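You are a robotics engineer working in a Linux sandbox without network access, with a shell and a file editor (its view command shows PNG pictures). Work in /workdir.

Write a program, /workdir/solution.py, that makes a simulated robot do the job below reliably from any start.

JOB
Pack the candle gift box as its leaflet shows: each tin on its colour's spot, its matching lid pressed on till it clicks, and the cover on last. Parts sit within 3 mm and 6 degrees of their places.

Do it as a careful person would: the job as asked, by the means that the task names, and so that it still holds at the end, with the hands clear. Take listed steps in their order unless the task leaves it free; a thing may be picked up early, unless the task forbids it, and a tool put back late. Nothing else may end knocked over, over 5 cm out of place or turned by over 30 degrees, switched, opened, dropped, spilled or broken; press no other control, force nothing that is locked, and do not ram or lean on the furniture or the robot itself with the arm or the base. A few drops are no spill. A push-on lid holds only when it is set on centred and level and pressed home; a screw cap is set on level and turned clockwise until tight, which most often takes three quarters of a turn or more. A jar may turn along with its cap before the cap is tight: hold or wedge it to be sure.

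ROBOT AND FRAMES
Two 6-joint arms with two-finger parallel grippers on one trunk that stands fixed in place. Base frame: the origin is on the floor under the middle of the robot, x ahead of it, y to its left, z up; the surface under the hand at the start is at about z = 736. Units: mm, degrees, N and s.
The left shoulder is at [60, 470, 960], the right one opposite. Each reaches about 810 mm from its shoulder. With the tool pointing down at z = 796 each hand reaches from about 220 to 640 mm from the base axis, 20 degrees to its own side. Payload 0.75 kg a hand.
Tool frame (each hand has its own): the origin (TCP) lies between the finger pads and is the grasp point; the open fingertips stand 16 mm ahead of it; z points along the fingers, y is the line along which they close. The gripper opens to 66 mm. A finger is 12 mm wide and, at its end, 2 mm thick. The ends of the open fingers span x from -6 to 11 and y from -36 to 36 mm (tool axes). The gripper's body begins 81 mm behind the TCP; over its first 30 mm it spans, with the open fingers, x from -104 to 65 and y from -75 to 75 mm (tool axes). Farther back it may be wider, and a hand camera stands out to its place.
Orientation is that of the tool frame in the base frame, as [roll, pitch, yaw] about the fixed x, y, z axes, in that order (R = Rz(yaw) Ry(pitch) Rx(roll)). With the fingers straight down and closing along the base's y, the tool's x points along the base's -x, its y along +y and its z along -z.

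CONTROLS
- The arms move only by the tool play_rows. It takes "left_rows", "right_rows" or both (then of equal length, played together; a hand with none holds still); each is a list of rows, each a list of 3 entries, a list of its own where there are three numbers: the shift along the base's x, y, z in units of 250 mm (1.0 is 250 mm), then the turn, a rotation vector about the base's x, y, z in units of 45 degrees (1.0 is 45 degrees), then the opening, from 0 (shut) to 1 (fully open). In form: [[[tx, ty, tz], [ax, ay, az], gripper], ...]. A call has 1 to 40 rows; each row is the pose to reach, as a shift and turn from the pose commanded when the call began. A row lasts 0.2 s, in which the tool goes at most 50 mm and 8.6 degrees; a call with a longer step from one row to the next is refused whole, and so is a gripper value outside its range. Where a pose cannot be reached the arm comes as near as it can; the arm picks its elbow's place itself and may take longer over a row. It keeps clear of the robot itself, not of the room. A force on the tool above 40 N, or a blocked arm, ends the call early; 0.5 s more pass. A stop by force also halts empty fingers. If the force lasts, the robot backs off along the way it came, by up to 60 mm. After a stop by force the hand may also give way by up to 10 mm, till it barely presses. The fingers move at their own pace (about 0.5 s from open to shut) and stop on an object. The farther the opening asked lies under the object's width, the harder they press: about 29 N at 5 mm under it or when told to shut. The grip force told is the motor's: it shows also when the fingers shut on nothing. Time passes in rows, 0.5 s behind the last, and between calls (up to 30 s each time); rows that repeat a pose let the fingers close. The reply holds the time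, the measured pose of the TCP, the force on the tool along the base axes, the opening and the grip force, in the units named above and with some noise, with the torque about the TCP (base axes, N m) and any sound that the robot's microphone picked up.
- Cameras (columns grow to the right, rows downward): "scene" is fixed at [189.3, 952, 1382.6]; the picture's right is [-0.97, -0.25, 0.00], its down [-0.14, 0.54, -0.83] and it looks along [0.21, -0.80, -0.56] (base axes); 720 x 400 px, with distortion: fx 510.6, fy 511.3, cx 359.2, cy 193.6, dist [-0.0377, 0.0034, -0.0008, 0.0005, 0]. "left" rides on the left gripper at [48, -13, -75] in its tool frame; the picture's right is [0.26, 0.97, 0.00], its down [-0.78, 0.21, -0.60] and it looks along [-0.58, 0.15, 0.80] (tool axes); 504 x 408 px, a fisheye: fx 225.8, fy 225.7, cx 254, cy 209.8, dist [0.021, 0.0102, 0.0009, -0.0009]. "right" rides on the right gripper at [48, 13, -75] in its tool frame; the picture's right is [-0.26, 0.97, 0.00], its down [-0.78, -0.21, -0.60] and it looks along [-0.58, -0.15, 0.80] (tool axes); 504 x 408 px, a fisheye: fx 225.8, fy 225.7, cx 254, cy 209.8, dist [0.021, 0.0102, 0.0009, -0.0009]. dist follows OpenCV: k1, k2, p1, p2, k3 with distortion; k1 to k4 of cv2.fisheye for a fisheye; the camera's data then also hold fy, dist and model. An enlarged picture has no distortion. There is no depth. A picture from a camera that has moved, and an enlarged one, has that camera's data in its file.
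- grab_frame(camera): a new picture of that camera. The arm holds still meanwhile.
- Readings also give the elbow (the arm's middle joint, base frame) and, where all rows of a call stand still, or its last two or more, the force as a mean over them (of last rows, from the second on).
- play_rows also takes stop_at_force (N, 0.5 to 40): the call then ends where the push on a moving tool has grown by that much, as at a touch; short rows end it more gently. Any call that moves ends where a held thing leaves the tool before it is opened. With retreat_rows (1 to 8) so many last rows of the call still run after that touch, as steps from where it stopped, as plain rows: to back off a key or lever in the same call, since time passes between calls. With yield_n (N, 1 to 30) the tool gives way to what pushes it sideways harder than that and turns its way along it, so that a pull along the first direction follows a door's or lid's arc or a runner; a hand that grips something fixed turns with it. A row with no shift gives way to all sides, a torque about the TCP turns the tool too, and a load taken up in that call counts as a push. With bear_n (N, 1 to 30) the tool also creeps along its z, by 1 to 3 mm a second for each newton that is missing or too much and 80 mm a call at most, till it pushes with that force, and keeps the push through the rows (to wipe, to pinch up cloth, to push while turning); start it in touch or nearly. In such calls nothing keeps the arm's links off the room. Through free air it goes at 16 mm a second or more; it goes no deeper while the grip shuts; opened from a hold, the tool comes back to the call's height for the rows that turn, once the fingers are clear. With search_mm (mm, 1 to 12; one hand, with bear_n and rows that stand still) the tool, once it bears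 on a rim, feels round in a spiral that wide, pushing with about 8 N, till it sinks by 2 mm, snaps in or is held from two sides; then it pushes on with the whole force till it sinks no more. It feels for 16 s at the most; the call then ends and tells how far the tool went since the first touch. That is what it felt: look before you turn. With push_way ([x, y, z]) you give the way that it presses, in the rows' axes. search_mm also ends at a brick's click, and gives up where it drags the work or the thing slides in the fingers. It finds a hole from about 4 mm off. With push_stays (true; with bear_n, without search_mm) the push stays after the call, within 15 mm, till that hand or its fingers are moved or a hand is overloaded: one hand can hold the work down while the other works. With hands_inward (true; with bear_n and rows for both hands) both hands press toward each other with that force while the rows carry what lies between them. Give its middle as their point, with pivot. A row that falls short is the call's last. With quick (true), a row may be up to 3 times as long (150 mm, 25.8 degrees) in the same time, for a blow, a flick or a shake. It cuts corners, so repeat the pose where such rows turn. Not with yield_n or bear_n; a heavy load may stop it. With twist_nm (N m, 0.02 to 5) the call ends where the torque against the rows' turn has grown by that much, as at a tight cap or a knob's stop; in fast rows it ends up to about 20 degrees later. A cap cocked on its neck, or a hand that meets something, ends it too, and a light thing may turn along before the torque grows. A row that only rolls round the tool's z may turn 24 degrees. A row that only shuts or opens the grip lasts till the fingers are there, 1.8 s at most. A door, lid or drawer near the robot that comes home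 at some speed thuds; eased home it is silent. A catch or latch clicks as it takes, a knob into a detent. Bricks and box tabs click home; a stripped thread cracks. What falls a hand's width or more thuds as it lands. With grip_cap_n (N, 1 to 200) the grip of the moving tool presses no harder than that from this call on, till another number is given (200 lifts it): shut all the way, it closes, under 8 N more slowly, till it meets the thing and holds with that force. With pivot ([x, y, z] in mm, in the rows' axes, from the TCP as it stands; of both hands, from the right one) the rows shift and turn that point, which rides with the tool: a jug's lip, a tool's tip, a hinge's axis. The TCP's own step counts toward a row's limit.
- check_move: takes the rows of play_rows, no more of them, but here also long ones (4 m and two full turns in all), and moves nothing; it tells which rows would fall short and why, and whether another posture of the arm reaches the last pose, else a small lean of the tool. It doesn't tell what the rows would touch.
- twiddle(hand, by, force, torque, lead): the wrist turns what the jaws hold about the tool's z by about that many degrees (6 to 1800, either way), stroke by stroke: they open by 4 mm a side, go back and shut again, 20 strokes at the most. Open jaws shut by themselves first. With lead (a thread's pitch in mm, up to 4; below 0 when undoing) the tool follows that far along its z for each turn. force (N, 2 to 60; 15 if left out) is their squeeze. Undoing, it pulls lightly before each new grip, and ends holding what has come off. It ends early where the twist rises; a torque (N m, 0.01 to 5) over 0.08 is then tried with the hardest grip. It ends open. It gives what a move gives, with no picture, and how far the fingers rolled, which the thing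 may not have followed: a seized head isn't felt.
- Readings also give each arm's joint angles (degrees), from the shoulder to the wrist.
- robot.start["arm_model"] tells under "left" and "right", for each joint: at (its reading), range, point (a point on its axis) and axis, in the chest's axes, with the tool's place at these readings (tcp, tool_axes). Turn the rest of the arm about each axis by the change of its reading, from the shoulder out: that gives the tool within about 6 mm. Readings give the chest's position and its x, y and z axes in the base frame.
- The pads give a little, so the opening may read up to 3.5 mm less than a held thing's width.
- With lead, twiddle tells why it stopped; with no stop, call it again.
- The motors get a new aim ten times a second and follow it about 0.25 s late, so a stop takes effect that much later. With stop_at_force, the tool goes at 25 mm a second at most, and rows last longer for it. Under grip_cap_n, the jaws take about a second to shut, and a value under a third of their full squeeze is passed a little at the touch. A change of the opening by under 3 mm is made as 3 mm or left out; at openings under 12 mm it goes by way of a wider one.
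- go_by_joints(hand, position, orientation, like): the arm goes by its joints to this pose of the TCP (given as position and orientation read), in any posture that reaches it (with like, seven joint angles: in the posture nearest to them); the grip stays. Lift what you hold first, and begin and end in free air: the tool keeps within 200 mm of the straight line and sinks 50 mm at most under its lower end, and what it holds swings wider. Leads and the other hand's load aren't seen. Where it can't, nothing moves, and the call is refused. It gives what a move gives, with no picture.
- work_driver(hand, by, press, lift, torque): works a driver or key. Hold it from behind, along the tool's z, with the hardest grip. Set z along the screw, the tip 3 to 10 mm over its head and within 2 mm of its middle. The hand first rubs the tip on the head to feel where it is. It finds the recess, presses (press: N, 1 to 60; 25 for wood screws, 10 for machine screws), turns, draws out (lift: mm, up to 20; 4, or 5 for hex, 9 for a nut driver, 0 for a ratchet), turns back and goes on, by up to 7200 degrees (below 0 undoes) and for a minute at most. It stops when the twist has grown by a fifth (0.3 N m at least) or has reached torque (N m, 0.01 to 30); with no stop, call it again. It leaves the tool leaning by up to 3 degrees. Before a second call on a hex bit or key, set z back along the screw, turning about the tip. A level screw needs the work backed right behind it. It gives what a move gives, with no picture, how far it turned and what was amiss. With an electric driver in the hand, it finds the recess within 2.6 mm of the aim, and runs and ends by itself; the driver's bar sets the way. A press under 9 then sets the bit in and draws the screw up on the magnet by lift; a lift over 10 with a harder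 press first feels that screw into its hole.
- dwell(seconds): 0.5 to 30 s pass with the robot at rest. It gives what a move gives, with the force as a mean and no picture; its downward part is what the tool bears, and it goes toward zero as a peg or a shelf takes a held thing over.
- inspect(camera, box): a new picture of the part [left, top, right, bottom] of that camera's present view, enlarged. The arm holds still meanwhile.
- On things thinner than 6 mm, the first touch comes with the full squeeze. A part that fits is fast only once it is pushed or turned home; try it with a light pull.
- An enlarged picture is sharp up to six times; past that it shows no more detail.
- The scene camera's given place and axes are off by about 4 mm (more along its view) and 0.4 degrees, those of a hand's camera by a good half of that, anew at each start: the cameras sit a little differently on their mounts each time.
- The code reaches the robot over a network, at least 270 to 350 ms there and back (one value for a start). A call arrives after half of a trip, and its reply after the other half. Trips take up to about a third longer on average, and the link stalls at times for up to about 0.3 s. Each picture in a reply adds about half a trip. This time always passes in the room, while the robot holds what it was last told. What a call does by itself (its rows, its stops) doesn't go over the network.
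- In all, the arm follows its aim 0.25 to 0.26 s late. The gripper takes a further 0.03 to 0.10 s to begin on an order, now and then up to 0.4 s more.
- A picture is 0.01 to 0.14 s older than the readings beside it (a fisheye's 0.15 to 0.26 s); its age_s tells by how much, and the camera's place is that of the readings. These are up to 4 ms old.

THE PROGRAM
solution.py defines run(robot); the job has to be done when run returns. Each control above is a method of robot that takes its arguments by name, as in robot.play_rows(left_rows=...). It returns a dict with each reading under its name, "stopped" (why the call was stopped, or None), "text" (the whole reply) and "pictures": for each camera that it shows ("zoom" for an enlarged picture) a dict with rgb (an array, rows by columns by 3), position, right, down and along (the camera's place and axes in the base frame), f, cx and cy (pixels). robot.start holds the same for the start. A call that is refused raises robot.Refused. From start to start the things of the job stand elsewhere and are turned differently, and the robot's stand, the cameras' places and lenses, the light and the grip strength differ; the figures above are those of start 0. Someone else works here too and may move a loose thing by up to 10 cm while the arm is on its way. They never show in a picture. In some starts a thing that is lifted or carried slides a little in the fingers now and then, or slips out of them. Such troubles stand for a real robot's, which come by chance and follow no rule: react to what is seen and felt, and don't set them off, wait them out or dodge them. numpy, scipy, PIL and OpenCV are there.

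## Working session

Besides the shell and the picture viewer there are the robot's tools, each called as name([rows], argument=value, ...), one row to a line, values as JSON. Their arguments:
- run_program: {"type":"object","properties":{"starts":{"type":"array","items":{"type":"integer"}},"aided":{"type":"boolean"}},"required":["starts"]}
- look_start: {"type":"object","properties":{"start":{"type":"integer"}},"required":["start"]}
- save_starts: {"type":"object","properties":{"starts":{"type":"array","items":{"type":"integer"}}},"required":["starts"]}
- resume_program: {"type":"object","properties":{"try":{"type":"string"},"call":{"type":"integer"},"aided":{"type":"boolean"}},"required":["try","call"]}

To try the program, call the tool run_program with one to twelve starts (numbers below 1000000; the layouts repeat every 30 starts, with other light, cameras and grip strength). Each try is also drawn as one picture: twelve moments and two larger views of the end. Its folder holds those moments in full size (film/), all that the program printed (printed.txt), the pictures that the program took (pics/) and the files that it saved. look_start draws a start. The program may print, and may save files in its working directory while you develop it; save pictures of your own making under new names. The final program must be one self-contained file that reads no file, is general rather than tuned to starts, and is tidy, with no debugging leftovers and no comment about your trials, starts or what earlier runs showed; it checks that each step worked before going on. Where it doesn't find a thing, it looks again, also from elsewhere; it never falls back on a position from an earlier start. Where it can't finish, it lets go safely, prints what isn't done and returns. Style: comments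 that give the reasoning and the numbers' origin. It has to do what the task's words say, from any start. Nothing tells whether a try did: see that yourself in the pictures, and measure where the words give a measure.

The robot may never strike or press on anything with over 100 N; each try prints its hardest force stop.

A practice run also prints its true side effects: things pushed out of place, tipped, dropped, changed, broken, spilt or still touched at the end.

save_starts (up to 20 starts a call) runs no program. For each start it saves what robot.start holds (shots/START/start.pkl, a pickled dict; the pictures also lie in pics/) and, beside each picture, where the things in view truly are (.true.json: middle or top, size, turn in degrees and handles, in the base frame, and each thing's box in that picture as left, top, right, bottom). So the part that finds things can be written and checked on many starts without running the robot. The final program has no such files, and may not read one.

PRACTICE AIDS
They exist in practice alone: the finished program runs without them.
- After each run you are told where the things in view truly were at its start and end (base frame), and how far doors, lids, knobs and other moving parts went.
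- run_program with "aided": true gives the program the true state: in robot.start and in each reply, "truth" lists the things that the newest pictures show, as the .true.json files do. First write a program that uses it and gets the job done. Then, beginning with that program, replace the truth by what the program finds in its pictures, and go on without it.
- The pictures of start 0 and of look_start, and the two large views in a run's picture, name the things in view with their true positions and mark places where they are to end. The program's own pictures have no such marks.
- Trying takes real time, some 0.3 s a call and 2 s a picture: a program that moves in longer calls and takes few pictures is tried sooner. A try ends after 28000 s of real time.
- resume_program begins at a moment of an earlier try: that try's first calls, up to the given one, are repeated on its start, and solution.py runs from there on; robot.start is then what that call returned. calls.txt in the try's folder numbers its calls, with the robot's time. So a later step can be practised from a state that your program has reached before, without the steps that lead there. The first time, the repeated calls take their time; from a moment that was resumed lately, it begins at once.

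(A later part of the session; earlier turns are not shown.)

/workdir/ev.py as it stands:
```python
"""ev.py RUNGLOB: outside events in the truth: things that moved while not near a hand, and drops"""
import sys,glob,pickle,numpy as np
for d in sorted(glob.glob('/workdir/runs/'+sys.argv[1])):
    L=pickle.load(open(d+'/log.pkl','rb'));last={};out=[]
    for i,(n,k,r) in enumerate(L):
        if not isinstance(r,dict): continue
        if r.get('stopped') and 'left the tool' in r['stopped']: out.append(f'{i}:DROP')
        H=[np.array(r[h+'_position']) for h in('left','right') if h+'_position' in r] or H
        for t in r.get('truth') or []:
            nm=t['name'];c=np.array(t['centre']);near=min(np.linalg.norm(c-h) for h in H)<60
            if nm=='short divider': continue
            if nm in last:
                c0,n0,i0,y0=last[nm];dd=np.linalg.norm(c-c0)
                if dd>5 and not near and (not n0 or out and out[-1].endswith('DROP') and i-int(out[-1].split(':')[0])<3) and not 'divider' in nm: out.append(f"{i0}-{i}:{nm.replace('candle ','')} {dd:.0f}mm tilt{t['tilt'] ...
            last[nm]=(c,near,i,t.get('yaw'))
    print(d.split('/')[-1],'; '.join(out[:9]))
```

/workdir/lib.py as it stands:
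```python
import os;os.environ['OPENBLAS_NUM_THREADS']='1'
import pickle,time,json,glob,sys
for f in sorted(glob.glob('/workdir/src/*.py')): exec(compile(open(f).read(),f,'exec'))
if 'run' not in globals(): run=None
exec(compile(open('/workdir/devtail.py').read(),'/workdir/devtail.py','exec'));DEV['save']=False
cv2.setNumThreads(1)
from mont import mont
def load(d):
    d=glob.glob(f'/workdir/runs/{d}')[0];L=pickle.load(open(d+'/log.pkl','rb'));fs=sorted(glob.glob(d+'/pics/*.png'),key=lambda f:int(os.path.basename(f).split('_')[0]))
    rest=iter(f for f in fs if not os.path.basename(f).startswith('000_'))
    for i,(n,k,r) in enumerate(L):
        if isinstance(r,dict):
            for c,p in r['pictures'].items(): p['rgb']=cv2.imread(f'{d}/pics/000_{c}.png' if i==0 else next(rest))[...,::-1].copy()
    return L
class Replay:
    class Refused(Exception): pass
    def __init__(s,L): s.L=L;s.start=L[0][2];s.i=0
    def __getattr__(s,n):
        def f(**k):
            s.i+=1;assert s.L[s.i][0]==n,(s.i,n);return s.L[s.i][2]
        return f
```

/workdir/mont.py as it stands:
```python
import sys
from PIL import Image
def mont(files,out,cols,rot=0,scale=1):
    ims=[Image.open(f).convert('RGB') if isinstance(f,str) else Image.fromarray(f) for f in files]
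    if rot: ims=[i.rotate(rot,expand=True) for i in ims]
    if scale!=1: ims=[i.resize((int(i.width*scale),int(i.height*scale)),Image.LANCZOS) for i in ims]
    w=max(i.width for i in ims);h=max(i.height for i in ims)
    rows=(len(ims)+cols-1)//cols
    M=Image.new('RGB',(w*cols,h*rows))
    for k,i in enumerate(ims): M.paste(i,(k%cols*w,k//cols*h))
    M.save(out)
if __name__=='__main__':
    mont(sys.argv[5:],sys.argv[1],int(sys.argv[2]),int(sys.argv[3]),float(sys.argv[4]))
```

```bash
cd /workdir && cat src/80_job.py devtail.py; cat n.sh ed.py
```

```text
# ---------------------------------------------------------------- handling

# Views as (x, y, height over the table, heading, lean). They differ in every joint,
# which is what tells the joints' errors apart.
SURVEY = {
    "right": [(400, -200, 150, 70, 15), (430, -60, 140, 35, 25), (440, -230, 150, -45, 5),
              (400, -50, 130, 90, 20), (420, -200, 150, 20, -5), (330, -250, 190, 0, 10)],
    "left": [(330, 330, 190, 0, 10), (400, 380, 150, 45, 5), (380, 180, 140, -30, 25),
             (400, 200, 130, -90, 20), (370, 300, 150, -70, 10), (400, 300, 150, -20, -5)],
}
PARK = {"left": (290, 440, 220, 0, 0), "right": (290, -420, 220, 0, 0)}
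# One view takes in some 200 mm of table round the spot that it faces.
SEARCH_SPOTS = grid((310, 490, 670), range(-280, 460, 180), 0)
# Distances and leans at which a spot shows just short of the fingertips, clear of them.
GLANCES = ((20, 0), (70, 15), (130, 30), (210, 40))
WATCHES = ((250, 40), (250, 30), (250, 20), (310, 40), (310, 28), (370, 40))   # the same for a hand that watches the other, outside of its sweep
FINGERTIP = np.array([7.0, 0.0, 15.7])


def in_hand(body, watched=True):
    """The doubt about a held thing; the pads fix it along their own line.

    The hand's own camera cannot tell a thing's tilt, and sees a divider only edge on.
    Unless the other hand watches, it is best to trust the grip in these.
    """
    if body.kind == "divider":
        return spread(1.5, 0.4, 1.5, 1, 1.5, 0.7) * (1 if watched else 0.1)
    return spread(2, 1, 2, *((1.5, 2.5) if watched else (0.4, 0.4)), 0 if body.colour else 1.5)


class Hands:
    """The single actions: looking, taking, setting down and pressing."""

    def __init__(self, robot):
        self.scene = scene = Scene(robot)
        self.robot, self.world, self.arms, self.planner = robot, scene.world, scene.arms, Planner(scene)

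    def view(self, x, y, height, yaw, lean):
        return pose((x, y, self.scene.table.local[2, 3] + height), tool_axes(yaw, lean))

    def other(self, arm):
        return self.arms["left" if arm.hand == "right" else "right"]

    def travel(self, arm, goal):
        arm.go(*self.planner.route(arm, goal))

    def park(self, arm):
        goal = self.view(*PARK[arm.hand])
        if norm(goal[:3, 3] - arm.pose[:3, 3]) > 30:
            self.travel(arm, goal)

    def make_way(self, arm, point):
        """Park the other arm, unless it is a good way off on its own side."""
        side = 1 if arm.hand == "left" else -1
        if side * (point[1] - self.other(arm).pose[1, 3]) < 330:
            self.park(self.other(arm))

    # -- looking

    def survey(self):
        scene = self.scene
        for hand, arm in self.arms.items():
            scene.digest(scene.take(arm, self.robot.start["pictures"][hand]))
        for hand, views in SURVEY.items():
            arm = self.arms[hand]
            self.other(arm).go(self.view(*PARK[self.other(arm).hand]))
            for view in views:
                arm.go(self.view(*view))
                scene.look(arm)
        scene.calibrate()

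    def glance(self, point, turn=0):
        """Look at a spot with whichever hand gets nearest; gives a list of at most one picture."""
        for distance, lean in GLANCES:
            for arm in sorted(self.arms.values(), key=lambda a: norm(a.shoulder - point)):
                goal = self.planner.viewpoint(arm, point, distance, lean, turn)
                if goal is not None:
                    self.make_way(arm, goal[:3, 3])
                    arm.opening = 1.0
                    self.travel(arm, goal)
                    return [self.scene.look(arm)]
        return []

    def find(self, body):
        """Look for a thing where it last was, then all over the table."""
        scene, last = self.scene, apply(body.pose, body.middle)
        note('FIND', body.name, last)  # DEV
        spots = sorted(SEARCH_SPOTS, key=lambda spot: norm((spot - last)[:2]))
        for spot in ([last] if body.known else []) + spots:
            pictures = self.glance(spot)
            if not pictures:
                continue
            if scene.seen(body):
                return
            T = scene.seek_fallen(body, pictures) if body.kind in GRIPS else None
            if T is None and spot is not last:
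                continue
            pictures = pictures if T is None else []
            for turn in (40, -40, 0):
                if len(pictures) < 3:
                    pictures += self.glance(spot if T is None else apply(T, body.middle), turn)
                if scene.seen(body):
                    return
            T = scene.seek_fallen(body, pictures) if body.kind in GRIPS and len(pictures) > 1 else None
            if T is not None:
                scene.adopt(body, T, pictures)
                return
        raise Trouble(f"the {body.name} is nowhere to be seen")

    def post_watcher(self, arm, seat):
        """Have the other hand's camera face a seat from the side; gives that arm or None."""
        watcher = self.other(arm)
        for distance, lean in WATCHES:
            goal = self.planner.viewpoint(watcher, seat.pose[:3, 3], distance, lean)
            if goal is not None and norm(goal[:3, 3] - arm.pose[:3, 3]) > 230:
                if norm(goal[:3, 3] - watcher.pose[:3, 3]) > 15:
                    self.travel(watcher, goal)
                return watcher
        return None

    # -- taking

    def clasp(self, body, move):
        """Close the fingers on a thing as planned; gives its pose in the hand."""
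        scene, (_, arm, grip, held, _) = self.scene, move
        tool = self.planner.stance(arm, body, held, body.pose, grip.gap)[1]
        on_body = inv(body.pose) @ tool
        clear = min(apply(body.pose, body.corners)[:, 2].max() - apply(tool, PAD)[2], 20) + 9
        # The fingers come down on either side of the thing, also if it is tilted.
        way = unit(UP - tool[2, 1] * tool[:3, 1])

        def goal(height):
            return pose(way * height) @ body.pose @ on_body @ inv(arm.tool.local)

        def look():
            scene.look(arm)
            if not scene.seen(body) or norm((body.pose @ on_body - tool)[:3, 3]) > 10:
                body.astray = not scene.seen(body)
                raise Trouble(f"the {body.name} is not where it was")

        self.make_way(arm, tool[:3, 3])
        arm.opening = 1.0
        self.travel(arm, goal(clear + 25))
        look()
        arm.opening = grip.gap / FULL_GAP
        arm.go(goal(clear), step=12, learn=0.8)
        look()
        arm.settle(goal(clear), 2.0)
        arm.go(goal(0), step=6)
        arm.settle(goal(0), 1.3)
        arm.grip(0, grip_cap_n=grip.force)
        note('gripped', body.name, arm.gap, tw(twist_to(arm.pose, goal(0))), arm.force)  # DEV
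        # The pads give, so the gap reads up to 3.5 mm less than the width.
        if not max(0.6, grip.width - 3.5) < arm.gap < grip.width + 1.5:
            raise Trouble(f"the fingers did not close well on the {body.name}")
        local = inv(arm.tool.pose) @ body.pose @ on_body @ held
        local[1, 3] -= apply(local, grip.point)[1]
        return local

    def take(self, body, move):
        arm = move.arm
        self.world.put(body, arm.tool, 0.4 * in_hand(body, not body.colour), self.clasp(body, move))
        arm.held, arm.held_gap, arm.held_width, body.play = body, arm.gap, move.grip.width, in_hand(body)

    def slide(self, body, move):
        """Draw a thing over the table to a seat near by."""
        arm = move.arm
        self.clasp(body, move)
        body.astray = True
        arm.go(flat(*(move.seat.pose - body.pose)[:2, 3], 0.5) @ arm.pose, step=5, learn=0)
        self.world.put(body, self.scene.table, standing(body), move.seat.local)
        arm.grip(move.grip.gap)
        arm.go(raised(arm.pose, 40), step=10, learn=0)
        arm.grip(FULL_GAP)
        self.scene.look(arm)

    # -- setting down

    def set_down(self, arm, seat, carry=True):
        """Bring the held thing to a seat, let it in, let go, and see that it sits there."""
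        scene, body = self.scene, arm.held
        gap = arm.held_width + LET_GO
        tool = self.planner.stance(arm, body, body.local, seat.pose, gap, (1, 0.5, 0.1))[1] if carry else arm.pose
        if tool is None:
            raise Trouble(f"the {body.name} cannot be put there as it is held")
        local = seat.local @ flat(0, 0, 0, yaw_of(inv(seat.pose) @ tool @ body.local))
        if not body.colour:
            local = local @ flat(0, 0, 0, -wrap(yaw_of(local) - yaw_of(seat.local), 180))
        holder = next((b for b in (scene.box, scene.rack) if b in seat.parent.lineage()), None)
        # Lids and the cover hide their seats from the hand's own camera. Tins have room to spare.
        watched = holder is scene.box and body.kind not in ("tin", "candle")

        def goal(height):
            return raised(seat.parent.pose @ local @ inv(arm.tool.local @ body.local), height)

        def look():
            pictures, seen = [], holder is None
            if watcher:
                corners = body.bounds.corners
                pictures.append(scene.peer(watcher, np.vstack([apply(body.pose, corners), apply(seat.pose, corners)])))
                note('  peer', scene.report.get(body), scene.report.get(holder), 'off', tw(twist_to(np.eye(4), inv(seat.parent.pose @ local) @ body.pose)))  # DEV
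                seen = seen or scene.seen(holder)
            pictures.append(scene.look(arm))
            note('  own', scene.report.get(body), scene.report.get(seat.parent), 'off', tw(twist_to(np.eye(4), inv(seat.parent.pose @ local) @ body.pose)), 'slid', arm.held and tw(twist_to(first, body.local)), arm.gap, arm.force)  # DEV
            if arm.held and not (seen or scene.seen(holder)) and (watcher or scene.missed(holder)):
                holder.astray = True
                raise Trouble(f"the {holder.name} is not where it was")
            return pictures

        def follow():
            self.world.loosen(body, 0.3 * in_hand(body, watcher))
            look()

        first = body.local  # DEV
        if carry:
            arm.go(raised(arm.pose, 25), step=10, learn=0.8)
        watcher = self.post_watcher(arm, seat) if watched else None
        if carry:
            if not watcher:
                self.make_way(arm, seat.pose[:3, 3])
            self.travel(arm, goal(seat.mouth + 22))
            self.world.loosen(body, in_hand(body, watcher))
            look()
            arm.go(goal(seat.mouth + 6), step=8, learn=0.8)
        follow()
        self.let_in(arm, seat, goal, follow)
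        if seat.middle:
            self.true_up(arm, seat, follow)

        arm.held = None
        on_table = seat.parent is scene.table
        off = apply(inv(seat.parent.pose) @ body.pose, body.middle) - apply(local, body.middle)
        shift = flat(*off[:2]) if on_table or seat.middle else np.eye(4)
        play = seat.play if not on_table else standing(body) if tilt_of(local) < 1 else anyhow(body)
        self.world.put(body, seat.parent, play, shift @ local)
        arm.grip(gap, grip_cap_n=200)
        arm.go(raised(arm.pose, 28 if tilt_of(local) < 1 else 45), step=10, learn=0)
        arm.grip(FULL_GAP)
        if seat.parent is scene.box:
            scene.packed(body)
        pictures = look()
        found = scene.gauge(body, pictures[::-1] if body.kind == "divider" else pictures)
        note('placed', body.name, np.array(seat.error(body, body.pose)))  # DEV
        if not on_table and (found is None or not seat.takes(body, body.parent.pose @ found)):
            self.unseat(body, found)
            raise Trouble(f"the {body.name} does not sit right")

    def unseat(self, body, local=None):
        """Give up what is assumed about a thing, so that it is looked at afresh."""
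        T = body.parent.pose @ (body.local if local is None else local)
        self.world.put(body, self.scene.table, anyhow(body), inv(self.scene.table.pose) @ T)
        body.astray = True

    def let_in(self, arm, seat, goal, follow):
        """Line the held thing up and lower it in stages; where it catches, lift and try again.

        The arm yields 1 mm to 1.4 N, so a stage of 9 mm presses with 13 N at most.
        """
        body = arm.held
        for attempt in range(8 if body.kind == "divider" else 4):
            arm.settle(goal(seat.mouth + 2), seat.within, 7)
            for height in [*np.arange(seat.mouth - 9, 4, -9), 0.7 if seat.middle else -1.5]:
                arm.go(goal(height), step=20, learn=0)
                short = arm.pose[2, 3] - goal(height)[2, 3]
                note('  down', float(height), 'short', float(short), arm.force)  # DEV
                if short > 7 or short > 4 and arm.force[2] > 4.5:
                    break
            else:
                if arm.pose[2, 3] - goal(0)[2, 3] > 2:
                    arm.push(apply(arm.pose, PAD), -4 * UP)
                    note('  shove', arm.pose[2, 3] - goal(0)[2, 3], arm.force)  # DEV
            for holder in (self.scene.box, self.scene.rack):
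                if holder in seat.parent.lineage():
                    self.world.loosen(holder, 0.4 * standing(holder))
            follow()
            # On the bare table, what stops a thing early can only be its own lowest corner.
            if seat.error(body, body.pose)[1] < seat.proud + 6 * attempt * (seat.parent is self.scene.table):
                return
            note('BLOCKED')  # DEV
            arm.go(goal(seat.mouth + 7), step=8, learn=0)
            follow()
        raise Trouble(f"the {body.name} does not go in")

    def true_up(self, arm, seat, follow):
        """Shift a thing that is in, and still held, to the middle of its compartment."""
        body, box = arm.held, self.scene.box
        for _ in range(4):
            offset = (apply(box.pose, (*seat.middle, 0)) - apply(body.pose, body.middle))[:2]
            note('  true', offset)  # DEV
            if norm(offset) < 1.1:
                return
            arm.edge(flat(*offset, 0.5 - seat.error(body, body.pose)[1]) @ arm.pose, 0.9)
            if body.kind == "lid":      # it takes its tin along
                seat.parent.local = flat(*(inv(box.pose) @ body.pose)[:2, 3], BOX_FLOOR)
            follow()

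    def press(self, arm, lid):
        """Press on a lid's middle with the shut fingertips, harder and harder till it clicks."""
        axes, clicks = arm.pose[:3, :3], arm.clicks
        top = apply(lid.pose, UP * LID_HEIGHT)

        def goal(height):
            return pose(top + UP * height, axes) @ pose(-FINGERTIP)

        arm.grip(0)
        arm.go(goal(8), step=8, learn=0.8)
        arm.settle(goal(3), 1.5)
        # Push fits take up to about 25 N, and the robot stops at 40 N.
        for force in (7, 12, 18, 24, 29, 34):
            if arm.clicks == clicks:
                arm.push(top, arm.force * (0.3, 0.3, 1) - UP * force)
                note('PUSH', force, arm.force, tw(twist_to(goal(0), arm.pose)))  # DEV
        arm.go(goal(22), step=10, learn=0)
        arm.grip(FULL_GAP)

import re,pickle,time,traceback
np.set_printoptions(suppress=True,precision=2,linewidth=200,legacy="1.25")
LOG=[];DEV={'t':0,'truth':{},'n':0,'save':True,'out':[]}
def note(*a):
    DEV['out'].append(f"[{len(LOG)-1} {DEV['t']:.0f}s] "+' '.join(f'{x:.2f}' if isinstance(x,float) else re.sub(r'(\.\d\d)\d+',r'\1',re.sub(r' +',' ',str(x))) for x in a))
    if not DEV['save']: print(DEV['out'][-1])
def tw(t): return np.r_[t[:3],degrees(t[3:])]
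def tname(n): return {'teal gift box':'box','teal box cover':'cover','long matchbox':'matchbox'}.get(n) or n.replace('candle ','').replace('tin lid','lid')
class Logged:
    def __init__(s,robot):
        s.r=robot;s.start=robot.start;s.Refused=robot.Refused;LOG.append(('start',{},robot.start));s.see(robot.start)
    def see(s,r):
        DEV['t']=r.get('t',DEV['t'])
        for t in r.get('truth') or []: DEV['truth'][tname(t['name'])]=t
    def __getattr__(s,n):
        def f(**k):
            try: r=getattr(s.r,n)(**k)
            except s.Refused as e:
                LOG.append((n,k,str(e)));note('REFUSED',e);raise
            LOG.append((n,k,r));s.see(r)
            if n not in('grab_frame','inspect'):
                x=[l for l in r['text'].split('\n') if not l.startswith(('t:','left_','right_','chest','left joints','right joints','stops so far','stopped'))]
                if x: note('TEXT',x)
            return r
        return f
def overlay(pic,W,sc=2):
    im=cv2.resize(pic.rgb.astype(np.uint8),None,fx=sc,fy=sc,interpolation=cv2.INTER_CUBIC)
    if hasattr(W,'last'):
        e,off,s,miss,found=W.last
        for p,f in zip(e['pixels']+e['across']*(off-miss)[:,:1],found): cv2.circle(im,tuple(((p+.5)*sc-.5).round().astype(int)),1,(0,255,0) if f else(255,0,0),-1)
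    return im
_digest=Scene.digest
def digest(S,pic,search=True):
    arm=pic.arm;t0=time.time();L=arm.tool.pose;_digest(S,pic,search);tr=DEV['truth'];DEV['S']=S
    im=overlay(pic,S.world);DEV.setdefault('ov',{})[len(LOG)-1]=cv2.imencode('.jpg',im[...,::-1])[1]
    er={b.name:apply(b.pose,b.middle*(0,0,1))[:2]-tr[b.name]['centre'][:2] for b in S.things if b.known and b.name in tr and S.seen(b)}
    x=''
    if er and 'box' in tr:
        E=np.array(list(er.values()));x=f"err {np.median(E,0).round(1)} spread {norm(E-np.median(E,0),axis=1).max():.1f} dz {S.table.local[2,3]-tr['box']['foot_top_z'][0]:.1f}"
    note('  look',arm.hand,f'{time.time()-t0:.1f}s jump',tw(twist_to(L,arm.tool.pose)).round(1),x,'missed',[(b.name,S.report[b][0],round(S.report[b][1],2).item()) for b in S.things if S.missed(b)],*(['unknown',u] if (u:=[b.name for b in S.things if not b.known]) else []))
    return pic
Scene.digest=digest
def verdict():
    """worst true offsets of the parts in the box frame, each from the last picture that showed it with the box"""
    rel={}
    for n,k,r in LOG:
        tr=isinstance(r,dict) and r['pictures'] and r.get('truth') or []
        b=[t for t in tr if t['name']=='teal gift box']
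        if not b: continue
        b=b[0];B=flat(*b['centre'][:2],b['foot_top_z'][0],b['yaw'])
        for t in tr:
            n=tname(t['name']);p=apply(inv(B),t['centre']);c=n.split()[0]
            w=(*SPOTS[c],24 if 'tin' in n else 40) if c in SPOTS and n.split()[-1] in('tin','lid') else {'matchbox':(91,0,24),'cover':(0,0,44),'long divider':(-13.5,0,17)}.get(n)
            if n=='short divider' and norm(p[:2])<70: n+=str(int(p[0]>-13));w=(CROSSINGS[p[0]<-13 and 1 or 0],0,17)
            if w: rel[n]=(round(norm(p-w),1),t['tilt'])
    if rel: print('TRUE',len(rel),sorted(rel.items(),key=lambda x:-x[1][0])[:3],'tilt',max(v[1] for v in rel.values()))
    o='\n'.join(DEV['out']);print({k:o.count('] '+k) for k in('BLOCKED','CENTRE','FIND','REFIT','DRAW')})
_run=run
def run(robot):
    try: _run(Logged(robot))
    except Exception: note(traceback.format_exc());print(traceback.format_exc()[-200:])
    finally:
        try: verdict()
        except Exception: print(traceback.format_exc()[-200:])
        if DEV['save']:
            open('notes.txt','w').write('\n'.join(DEV['out'])+'\n');pickle.dump(DEV.get('ov'),open('ov.pkl','wb'))
            for n,k,r in LOG:
                if isinstance(r,dict):
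                    for p in r['pictures'].values(): p['rgb']=None
            pickle.dump(LOG,open('log.pkl','wb'))
# n.sh RUN from to [grep -v pattern]
awk -v a=$2 -v b=$3 '{n=substr($1,2)+0} n>=a&&n<=b' runs/$1/notes.txt | grep -v "${4:-] *look}" | sed 's/ [0-9]*s\]/]/; s/ \+/ /g; s/\[ /[/g; s/ \]/]/g; s/\(\.[0-9]\)[0-9]\([] ]\)/\1\2/g' | cut -c1-${5:-170}
import re
def sub(f,a,b,n=1):
    t=open('/workdir/src/'+f).read();assert t.count(a)>=1,(f,a);assert n==0 or t.count(a)==n,(f,a,t.count(a));open('/workdir/src/'+f,'w').write(t.replace(a,b))
def between(f,a,b,new):
    t=open('/workdir/src/'+f).read();i=t.index(a);j=t.index(b,i) if b else len(t);open('/workdir/src/'+f,'w').write(t[:i]+new+t[j:])
```

```bash
cd /workdir && grep -n "TROUBLE" runs/015_*/notes.txt; for r in runs/015_*; do echo $r; cat $r/printed.txt; done
```

```text
runs/015_start1/notes.txt:258:[232 450s] TROUBLE the green tin is not where it was
runs/015_start1/notes.txt:698:[632 1190s] TROUBLE the purple lid does not sit right
runs/015_start10/notes.txt:714:[649 1212s] TROUBLE no hand gets at the matchbox
runs/015_start10/notes.txt:716:[649 1212s] TROUBLE no hand gets at the matchbox
runs/015_start1
Setback: the green tin is not where it was
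Setback: the purple lid does not sit right
The gift box is packed.
TRUE 16 [('blue lid', (173.8, 0)), ('blue tin', (1.8, 0)), ('purple tin', (1.7, 0))] tilt 0
{'BLOCKED': 1, 'CENTRE': 1, 'FIND': 8, 'REFIT': 2, 'DRAW': 0}
runs/015_start10
Setback: no hand gets at the matchbox
Setback: no hand gets at the matchbox
The gift box is packed.
TRUE 15 [('matchbox', (1.3, 0)), ('cover', (1.0, 0)), ('short divider0', (0.9, 0))] tilt 0
{'BLOCKED': 1, 'CENTRE': 2, 'FIND': 4, 'REFIT': 3, 'DRAW': 0}
runs/015_start12
The gift box is packed.
TRUE 16 [('blue lid', (206.4, 0)), ('green lid', (1.6, 0)), ('purple lid', (1.4, 0))] tilt 0
{'BLOCKED': 0, 'CENTRE': 0, 'FIND': 2, 'REFIT': 2, 'DRAW': 0}
runs/015_start17
The gift box is packed.
TRUE 15 [('orange tin', (1.7, 0)), ('pink lid', (1.7, 0)), ('yellow lid', (1.7, 0))] tilt 0
{'BLOCKED': 2, 'CENTRE': 0, 'FIND': 2, 'REFIT': 0, 'DRAW': 0}
```

```bash
cd /workdir && bash n.sh 015_start1 600 660 XXX 190; ls runs/015_start1
```

```text
[600] settle 2 [-0.2 -1.1 -1.1 -0.0 0.1 -0.1]
[601] settle 0 [0.5 -2.4 2.0 -0.6 -0.1 -0.0]
[602] settle 1 [-2.2 -0.4 -1.0 -0.0 0.2 -0.1]
[603] settle 2 [-0.0 -0.1 1.1 0.1 -0.3 -0.1]
[604] gripped purple lid 52.6 [0.0 -0.3 1.1 -0.0 -0.4 -0.0] [-2.3 5.4 1.8]
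[607] look left 0.2s jump [0.3 -0.1 0.1 0.1 -0.1 0.] err [0. -1.3] spread 0.7 dz 0.2 missed []
[607] own (67, 0.92) (22, 0.72) off [-1.2 2.0 34.1 0.4 -0.1 0.4] slid [0.6 -0.0 0.1 -0.0 0.0 -0.] 52.6 [-6.5 3.6 0.2]
[609] look left 0.2s jump [-0.2 0. 0.3 -0. 0. -0.] err [0.2 -1.1] spread 0.7 dz 0.2 missed []
[609] own (68, 0.94) (28, 0.82) off [2.1 1.5 22.9 0.1 -0.7 0.1] slid [0.8 -0.0 0.0 -0. 0.0 -0.] 52.6 [1.3 -1. 0.9]
[609] settle 0 [-2.4 0.4 -9.1 0.4 0.5 -0.1]
[610] settle 1 [-2.2 -1.3 0.1 -0.0 0.1 -0.2]
[611] settle 2 [-0.4 -0.8 1.3 -0.1 -0.1 -0.1]
[612] settle 3 [-1.9 0.7 -2.7 0.3 0.6 -0.2]
[613] settle 4 [1.2 -1.6 3.2 -0.4 -0.6 0.0]
[614] settle 5 [-2.2 -0.1 -2.9 0.3 0.6 -0.0]
[615] settle 6 [-0.7 -1.4 0.0 -0.1 0.0 -0.1]
[616] settle 7 [-0.9 -0.9 -0.2 -0.1 -0.0 -0.1]
[617] down 0.7 short 9.3 [-0.5 1.8 9.2]
[618] look left 0.2s jump [-0. 0.1 0. -0. -0. 0.] err [0.1 -1.2] spread 0.7 dz 0.2 missed []
[618] own (67, 0.91) (25, 0.72) off [2.5 2.1 9.9 -0.0 -0.5 0.2] slid [0.7 0.0 0.1 0.1 0.2 -0.] 52.6 [-0.5 1.8 9.2]
[618] BLOCKED
[620] look left 0.2s jump [-0.1 -0.1 0.1 -0. 0. 0.] err [0.2 -1.] spread 1.0 dz 0.2 missed []
[620] own (70, 0.88) (32, 0.87) off [2.1 2.1 22.7 -0.0 -0.6 0.1] slid [0.8 0. 0.1 0.2 0.4 -0.] 52.6 [7.7 -4.7 -2.]
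[620] settle 0 [-2.9 -0.0 -8.9 0.4 0.4 -0.1]
[621] settle 1 [-0.5 -0.2 -0.5 -0.0 -0.1 -0.2]
[622] down 0.7 short 1.7 [0.8 -0.4 6.4]
[623] shove 1.9 [-0.5 0.4 8.9]
[624] look left 0.3s jump [-0.1 0.2 0.2 0. -0. -0.] err [0.3 -1.1] spread 1.5 dz 0.2 missed []
[624] own (71, 0.69) (16, 0.43) off [0.4 0.5 1.1 0.4 -0.5 -0.3] slid [2.2 0.0 0.8 0.1 0.4 -0.] 52.6 [-0.5 0.4 8.9]
[624] true [-2.4 0.7]
[625] edge [-2.3 0.4 -3.5 0.4 0.6 0.0] [6.5 -3.5 -2.]
[626] edge [-1.6 -0.1 -1.3 0.2 0.6 0.0] [2. -0.5 1.3]
[627] edge [-0.0 -0.6 -1.1 0.1 0.1 -0.0] [-2.6 2.8 3.6]
[628] look left 0.2s jump [0.1 -0.3 -0.2 -0. -0. -0.] err [0.2 -1.] spread 2.3 dz 0.2 missed []
[628] own (71, 0.69) (11, 0.0) off [-0.0 -0.4 1.5 0.8 -0.4 59.6] slid [2.7 -0.0 0.6 0.1 0.4 -0.] 52.6 [-2.6 2.8 3.6]
[628] true [0.2 -0.7]
[632] look left 0.2s jump [-0. 0.1 -0.4 0. 0.1 0.] err [0. -1.] spread 1.5 dz 0.2 missed []
[632] own (58, 0.65) None off [-0.0 -0.5 -0. 0. -0. 0.] slid None 66.0 [4.5 -2.7 -2.5]
[632] gauge (72, 0.87) [-0.1 -0.8 3.4 -8.0 4.7 0.0]
[632] placed purple lid [0.5 0. 0.]
[632] TROUBLE the purple lid does not sit right
[632] FIND purple lid [534.8 190.5 780.9]
[634] look left 0.3s jump [0.2 0.2 0.1 0. -0. -0.] err [0.1 -1.1] spread 1.8 dz 0.2 missed []
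[634] PLAN purple lid 0.6 ('left', 20, 'purple tin', array([535.37, 190.6]), 0)
[634] MOVE purple lid
[636] look left 0.2s jump [-0.4 -0.3 -0. 0. -0. -0.] err [-0.1 -1.] spread 1.4 dz 0.2 missed []
[638] look left 0.2s jump [0.2 0.2 0.2 -0. -0. -0.] err [-0. -1.] spread 1.4 dz 0.2 missed []
[638] settle 0 [2.9 -0.4 3.1 -0.2 -0.4 0.3]
[639] settle 1 [1.3 1.0 0.2 0.0 0.0 0.3]
[640] settle 0 [-0.0 -0.2 0.6 -0.1 -0.1 0.3]
[641] gripped purple lid 52.3 [0.3 -0.7 1.6 -0.2 -0.3 0.2] [-3.8 1.9 2.8]
[645] look right 0.9s jump [0.1 0.5 -0.4 -0. 0. -0.] err [-0.3 -1.3] spread 0.6 dz 0.2 missed [('purple lid', 70, 0.45)]
[645] peer (70, 0.44) (70, 0.52) off [2.5 1.6 32.4 -0.1 -0.7 0.0]
[646] look left 0.3s jump [-0. -0. 0.3 0. -0. -0.] err [-0.4 -1.3] spread 0.6 dz 0.2 missed []
[646] own (76, 0.63) (57, 0.71) off [2.8 1.5 32.3 0.0 -0.7 0.0] slid [-0.1 0.1 1.5 -0.0 -0.5 0.0] 51.6 [0.8 0. 2.6]
[648] look right 0.9s jump [-0. -0.2 0. 0. 0.1 0.] err [-0.5 -1.5] spread 0.6 dz 0.2 missed [('purple lid', 71, 0.45), ('purple tin', 45, 0.11)]
[648] peer (71, 0.45) (105, 0.56) off [1.0 1.2 17.9 0. 0.0 0.2]
[649] look left 0.2s jump [-0.2 0.2 -0.2 -0. 0. -0.] err [-0.4 -1.4] spread 0.7 dz 0.2 missed []
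[649] own (75, 0.8) (40, 0.55) off [1.4 1.1 17.9 0.1 -0.1 0.2] slid [-0.1 0.1 1.5 -0.1 -0.3 0.0] 51.6 [0.2 -0.4 0.9]
[649] settle 0 [-1.7 -0.1 -4.0 -0.0 0.1 -0.2]
[650] settle 1 [-0.3 1.0 0.7 0.3 -0.0 -0.1]
[651] settle 2 [-0.6 -2.5 -0.3 -0.1 -0.3 -0.0]
[652] settle 3 [-1.5 -2. -0.2 -0.2 0.0 -0.2]
[653] settle 4 [-0.2 -0.6 -0.9 -0.1 0.1 -0.2]
[654] down 0.7 short -0.1 [0.7 -1.1 0.5]
[655] look right 0.3s jump [-0.5 -0. 0. 0. 0. -0.] err [-0.9 -1.5] spread 0.7 dz 0.2 missed []
[655] peer (55, 0.89) (131, 0.64) off [0.2 1.1 0.3 0.1 0.2 0.3]
[656] look left 0.3s jump [0.1 -0.1 0.3 0. -0.1 -0.] err [-0.5 -1.4] spread 0.7 dz 0.2 missed [('pink tin', 38, 0.32)]
[656] own (72, 0.84) (21, 0.47) off [0.4 0.7 0.4 0.3 0.0 0.2] slid [-0.2 0.2 1.5 -0.1 -0.2 0.0] 51.6 [0.7 -1.1 0.5]
[656] true [-0.6 -0.8]
[657] edge [-0.8 -0.8 0.7 0.0 0.2 -0.2] [2.7 -0.8 1.1]
[658] edge [0.0 -0.9 0.5 -0.0 -0.0 -0.1] [0.5 -0.1 0.]
[659] edge [0.0 -0.9 0.5 -0.0 -0.0 -0.2] [0.6 -1. -0.1]
[660] look right 0.3s jump [0.3 0. 0.2 -0. -0. 0.] err [-0.6 -1.3] spread 0.6 dz 0.3 missed []
[660] peer (54, 0.79) (129, 0.63) off [-0.1 -0.1 -0.4 0.3 0.1 0.4]
calls.txt
film
film.png
log.pkl
notes.txt
ov.pkl
pics
printed.txt
solution.py
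```

```bash
cd /workdir && bash n.sh 015_start10 610 655 XXX 190; cat tt.py
```

```text
[610] look right 0.5s jump [-0.2 0.1 -0.1 0. -0. -0.] err [0.1 5.8] spread 1.5 dz -0.1 missed []
[610] peer (110, 0.85) (285, 0.86) off [-1.0 -1.9 0. -0. 0. -0.1]
[611] look left 0.4s jump [-0.1 -0.2 -0.1 -0. -0. -0.] err [-0. 5.6] spread 1.6 dz -0.1 missed [('pink tin', 28, 0.44)]
[611] own (96, 0.96) (294, 0.73) off [-0.9 -1.5 0. 0. 0. -0.3] slid None 66.0 [0.6 -0.8 -1.9]
[611] gauge (90, 0.98) [0.1 0.5 -0.3 0.5 0.0 0.0]
[611] placed matchbox [1.8 -0. 0.3]
[611] FIND pink tin [499.6 229.5 762.9]
[614] look left 0.2s jump [-0.6 -0.2 -0.1 0. -0. 0.] err [0. 5.6] spread 1.6 dz -0.1 missed []
[616] look left 0.2s jump [0.1 0.4 -0.4 0. 0. 0.] err [-0.2 5.5] spread 1.4 dz -0.1 missed []
[618] look left 0.2s jump [-0.8 -0.7 0. -0.1 -0. -0.] err [0. 5.9] spread 1.5 dz -0.1 missed []
[618] PLAN cover 1.1 ('left', 0, 'box', array([471.25, 214.0]), 0)
[618] MOVE cover
[620] look left 0.2s jump [0.2 -0.2 0.8 0.1 -0. 0.] err [0.1 6.1] spread 1.2 dz -0.1 missed []
[622] look left 0.2s jump [0. 0.3 0.2 0. 0. -0.] err [0.1 6.4] spread 1.0 dz -0.1 missed []
[622] settle 0 [2.2 -0.5 1.4 0. -0.0 0.4]
[623] settle 1 [-0.1 0.5 0.6 -0.2 -0.1 0.3]
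[624] settle 0 [0.1 -0.0 -1.6 -0.0 0.0 0.1]
[625] gripped cover 19.2 [-0.2 -0.0 -1.3 0.0 0.1 0.2] [3.1 -0.4 7.1]
[629] look right 0.4s jump [-0. -0.1 0.6 0. -0.1 0.1] err [0.5 6.1] spread 0.3 dz -0.1 missed [('matchbox', 96, 0.15), ('orange tin', 46, 0.43), ('blue tin', 46, 0.39), ('green tin', 39, 0.3
[629] peer (449, 0.81) (290, 0.71) off [-1.6 -1.0 52.9 -0.0 0.3 -0.3]
[630] look left 0.1s jump [0.5 0.4 -0.2 -0. -0. 0.] err [1.1 5.9] spread 0.0 dz -0.1 missed []
[630] own (181, 0.96) None off [-1.6 -0.3 52.8 -0.0 0.0 -0.4] slid [0.0 0.0 -0.4 0.0 -0.1 0.0] 19.2 [-1.1 1.3 -1.]
[632] look right 0.2s jump [-0.1 0.1 0.1 -0. -0. 0.] err [0.6 6.1] spread 0.8 dz -0.1 missed []
[632] peer (436, 0.77) (287, 0.65) off [-1.9 -1.5 36.6 -0.2 0.4 -0.0]
[633] look left 0.1s jump [0. -0. 0. 0. -0. -0.] err [1.4 6.1] spread 0.0 dz -0.1 missed []
[633] own (179, 0.97) None off [-1.9 -1.1 36.4 -0.3 0.3 -0.1] slid [0.1 -0.0 -0.4 0.0 -0.0 0.0] 19.2 [-2.2 1.7 -0.6]
[633] settle 0 [1.0 -1.5 -2.3 -0.2 -0.3 0.1]
[634] settle 1 [-1.5 -0.4 -1. 0.2 0.0 -0.2]
[635] settle 2 [0.0 -1.1 1.4 -0.0 0.0 0.0]
[636] settle 3 [-0.3 -1.6 -0.2 0. 0.1 0.1]
[637] settle 4 [-0.8 -1.7 0.6 0.1 -0.0 -0.0]
[638] settle 5 [-0.1 -0.0 -0.1 0.1 0.1 -0.0]
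[639] down 23.0 short 1.2 [0. -0.6 -0.1]
[640] down 14.0 short -0.8 [-1.2 2. -0.9]
[641] down 5.0 short 0.3 [1.1 0.5 -0.5]
[642] down -1.5 short 1.6 [-0.9 2. 2.1]
[643] look right 0.3s jump [0.1 0.1 -0.1 0.1 0. 0.] err [0.5 6.7] spread 0.5 dz -0.1 missed []
[643] peer (384, 0.94) (101, 0.99) off [0.6 0.3 0.5 0.1 0.0 -0.0]
[644] look left 0.1s jump [0. -0. 0. 0. -0. -0.] err [0.6 5.9] spread 0.0 dz -0.1 missed []
[644] own (180, 0.98) None off [0.9 0.8 0.0 0.1 -0.1 -0.1] slid [0.1 -0.0 -0.4 0.1 -0.1 0.1] 19.2 [-0.9 2. 2.1]
[648] look right 0.2s jump [0.5 0.2 -0.1 -0. 0. 0.] err [0.9 6.8] spread 0.1 dz -0.0 missed []
[648] peer (390, 0.94) (100, 0.99) off [0.0 0.8 0. -0. 0. 0.0]
[649] look left 0.1s jump [-0.1 0.4 0.1 0. -0. 0.] err [0.8 6.4] spread 0.0 dz -0.0 missed []
[649] own (287, 0.98) None off [0.2 0.8 -0. 0. 0. -0.0] slid None 66.0 [0.2 -0.6 -1.4]
[649] gauge (285, 0.99) [0.3 -0.3 0.4 0.0 -0.0 -0.0]
[649] placed cover [0.9 0. 0.0]
[649] CENTRE matchbox 2.48
[649] TROUBLE no hand gets at the matchbox
[649] CENTRE matchbox 2.48
[649] TROUBLE no hand gets at the matchbox
"""tt.py RUN name-substring from to: truth of a thing in the box frame when it changes"""
from lib import *
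L=pickle.load(open(f'runs/{sys.argv[1]}/log.pkl','rb'));last=None;B=None;o=[]
for i,(n,k,r) in enumerate(L[:int(sys.argv[4])+1]):
    for t in isinstance(r,dict) and r.get('truth') or []:
        if t['name']=='teal gift box': B=flat(*t['centre'][:2],t['foot_top_z'][0],t['yaw'])
        if i>=int(sys.argv[3]) and tname(t['name'])==sys.argv[2]:
            v=np.r_[t['centre'] if sys.argv[2]=='box' else apply(inv(B),t['centre']),t['yaw'],t['tilt']]
            if last is None or np.abs(v-last).max()>float((sys.argv+[1.5])[5]): o.append(f'{i}:'+','.join(f'{x:.0f}' for x in v));last=v
print(*o)
```

```bash
cd /workdir && python tt.py 015_start12 "blue lid" 0 900 3; python tt.py 015_start1 "blue lid" 0 900 3; python tt.py 015_start1 "purple lid" 600 700 1; grep -n "blue lid" runs/015_start12/notes.txt | grep -v look | head
```

```text
130:185,-76,7,-82,0
119:151,-75,7,-105,0
600:149,-189,7,-100,0 604:148,-191,7,-100,0 605:148,-191,31,-100,1 606:-77,32,76,-87,0 608:-74,33,65,-87,1 610:-76,33,55,-87,0 611:-75,31,54,-87,0 612:-74,33,58,-87,1 613:-76,30,52,-87,1 614:-75,34,59,-87,1 615:-76,32,55,-87,0 617:-74,34,52,-87,0 619:-74,34,65,-87,0 621:-74,32,56,-87,1 622:-73,33,45,-88,10 625:-73,33,47,-88,8 626:-74,32,44,-88,8 641:-74,30,44,-88,9 642:-74,30,70,-88,9 644:-75,33,75,-82,1 647:-75,32,60,-82,1 650:-74,30,55,-82,0 651:-77,30,56,-82,0 652:-77,32,56,-82,1 653:-75,30,57,-82,1 654:-75,30,43,-82,0 673:-76,29,41,-83,0
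2:[0 0s] FOUND [('blue lid', (41, 1.0)), ('green lid', (40, 1.0)), ('pink lid', (36, 0.97)), ('purple lid', (30, 1.0)), ('orange tin', (23, 0.86)), ('blue tin', (23, 0.86)), ('green tin', (35, 0.91))]
426:[384 760s] PLAN blue lid 0.22 ('left', 10, 'blue tin', array([428.84, 202.78]), 0)
427:[384 760s] MOVE blue lid
437:[395 783s] gripped blue lid 51.80 [-0.2 -0.66 0.79 -0.27 0.06 -0.15] [ 1.1 -0.9 2.3]
454:[410 810s] placed blue lid [ 0.2 -0. 0. ]
```

```bash
cd /workdir && grep -n "PLAN cover" runs/015_start12/notes.txt runs/015_start1/notes.txt; cat ov.py; grep -c edge runs/015_*/notes.txt; grep -h "closed" runs/015_*/notes.txt | cut -c1-80
```

```text
runs/015_start12/notes.txt:643:[585 1155s] PLAN cover 1.25 ('left', 0, 'box', array([458.89, 188.6 ]), 0)
runs/015_start1/notes.txt:791:[714 1338s] PLAN cover 1.34 ('left', 10, 'box', array([500.68, 117.17]), 0)
import sys,pickle,cv2
from mont import mont
O=pickle.load(open(f'runs/{sys.argv[1]}/ov.pkl','rb'));k=[int(a) for a in sys.argv[2:]]
n=len(k);mont([cv2.imdecode(O[i],1)[...,::-1].copy() for i in k],'tmp/v.png',1 if n==1 else 2 if n<5 else 3,scale=1 if n==1 else .75 if n<5 else .55)
runs/015_start1/notes.txt:31
runs/015_start10/notes.txt:14
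runs/015_start12/notes.txt:23
runs/015_start17/notes.txt:33
[430 822s] closed (89, 0.75) [ 0.57 -0. 0. ]
[469 894s] closed (70, 0.75) [1.25 0. 0. ]
[503 955s] closed (74, 0.75) [ 0.96 -0. 0. ]
[558 1060s] closed (87, 0.80) [ 0.96 -0. 0. ]
[594 1122s] closed (98, 0.69) [0.79 0. 0. ]
[677 1267s] closed (85, 0.69) [0.97 0. 0. ]
[404 773s] closed (87, 0.73) [ 0.43 -0. 0. ]
[436 826s] closed (75, 0.77) [ 0.54 -0. 0. ]
[474 891s] closed (50, 0.9) [0.66 0. 0. ]
[524 987s] closed (54, 1.0) [ 0.47 -0. 0. ]
[555 1042s] closed (91, 0.70) [ 0.44 -0. 0. ]
[585 1097s] closed (76, 0.73) [ 0.72 -0. 0. ]
[384 760s] closed (75, 0.81) [ 0.43 -0. 0. ]
[418 825s] closed (74, 0.71) [ 0.67 -0. 0. ]
[450 883s] closed (58, 0.87) [0.71 0. 0. ]
[482 948s] closed (89, 0.83) [ 0.66 -0. 0. ]
[519 1023s] closed (85, 0.71) [ 0.4 -0. 0. ]
[552 1087s] closed (77, 0.74) [ 0.99 -0. 0. ]
[444 874s] closed (82, 0.68) [1.13 0. 0. ]
[501 981s] closed (93, 0.66) [0.56 0. 0. ]
[538 1053s] closed (86, 0.72) [ 0.88 -0. 0. ]
[575 1121s] closed (92, 0.81) [1.09 0. 0. ]
[634 1239s] closed (101, 0.65) [0.36 0. 0. ]
[693 1360s] closed (90, 0.82) [ 0.48 -0. 0. ]
```

```bash
cd /workdir && python ov.py 015_start12 583 585
```

```text
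(no output)
```

View /workdir/tmp/v.png

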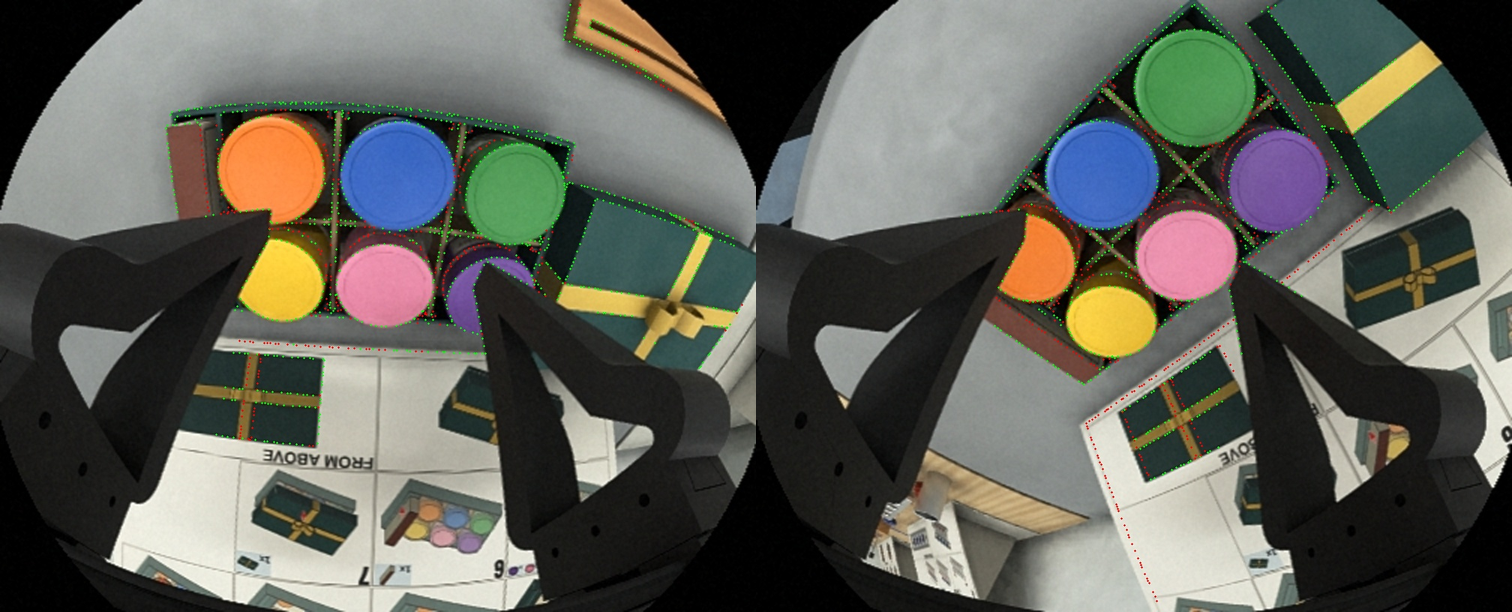

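```bash
cd /workdir && grep -h "TROUBLE" runs/01[345]_*/notes.txt | sed 's/.*TROUBLE//; s/orange\|blue\|green\|yellow\|pink\|purple/C/' | cut -c1-70 | sort | uniq -c | sort -rn; grep -h "TEXT" runs/01[345]_*/notes.txt | sed 's/.*TEXT//' | sed 's/[0-9.]\+/N/g' | cut -c1-110 | sort | uniq -c | sort -rn | head; python ev.py 'runs/01[45]*' 2>&1 | tail -20
```

```text
     20  no arm can bring the C tin to its place
     10  no arm can bring the first short divider to its place
     10  no arm can bring the cover to its place
      5  something is in the left hand's way
      4  the C tin is not where it was
      3  the matchbox does not go in
      2  stopped in row 8 (left hand): the held thing left the tool
      2  something is in the right hand's way
      2  no hand gets at the matchbox
      1  the right arm cannot reach [539. -4. 780.]
      1  the C lid does not sit right
      1  stopped in row 7 (right hand): the held thing left the tool
      1  stopped in row 4 (right hand): the held thing left the tool
      1  stopped in row 4 (left hand): the held thing left the tool
     90  ['heard: snap']
      9  ["left hand out of reach, approached as far as the arm can: row N (row N: the arm would meet the robot's body
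```

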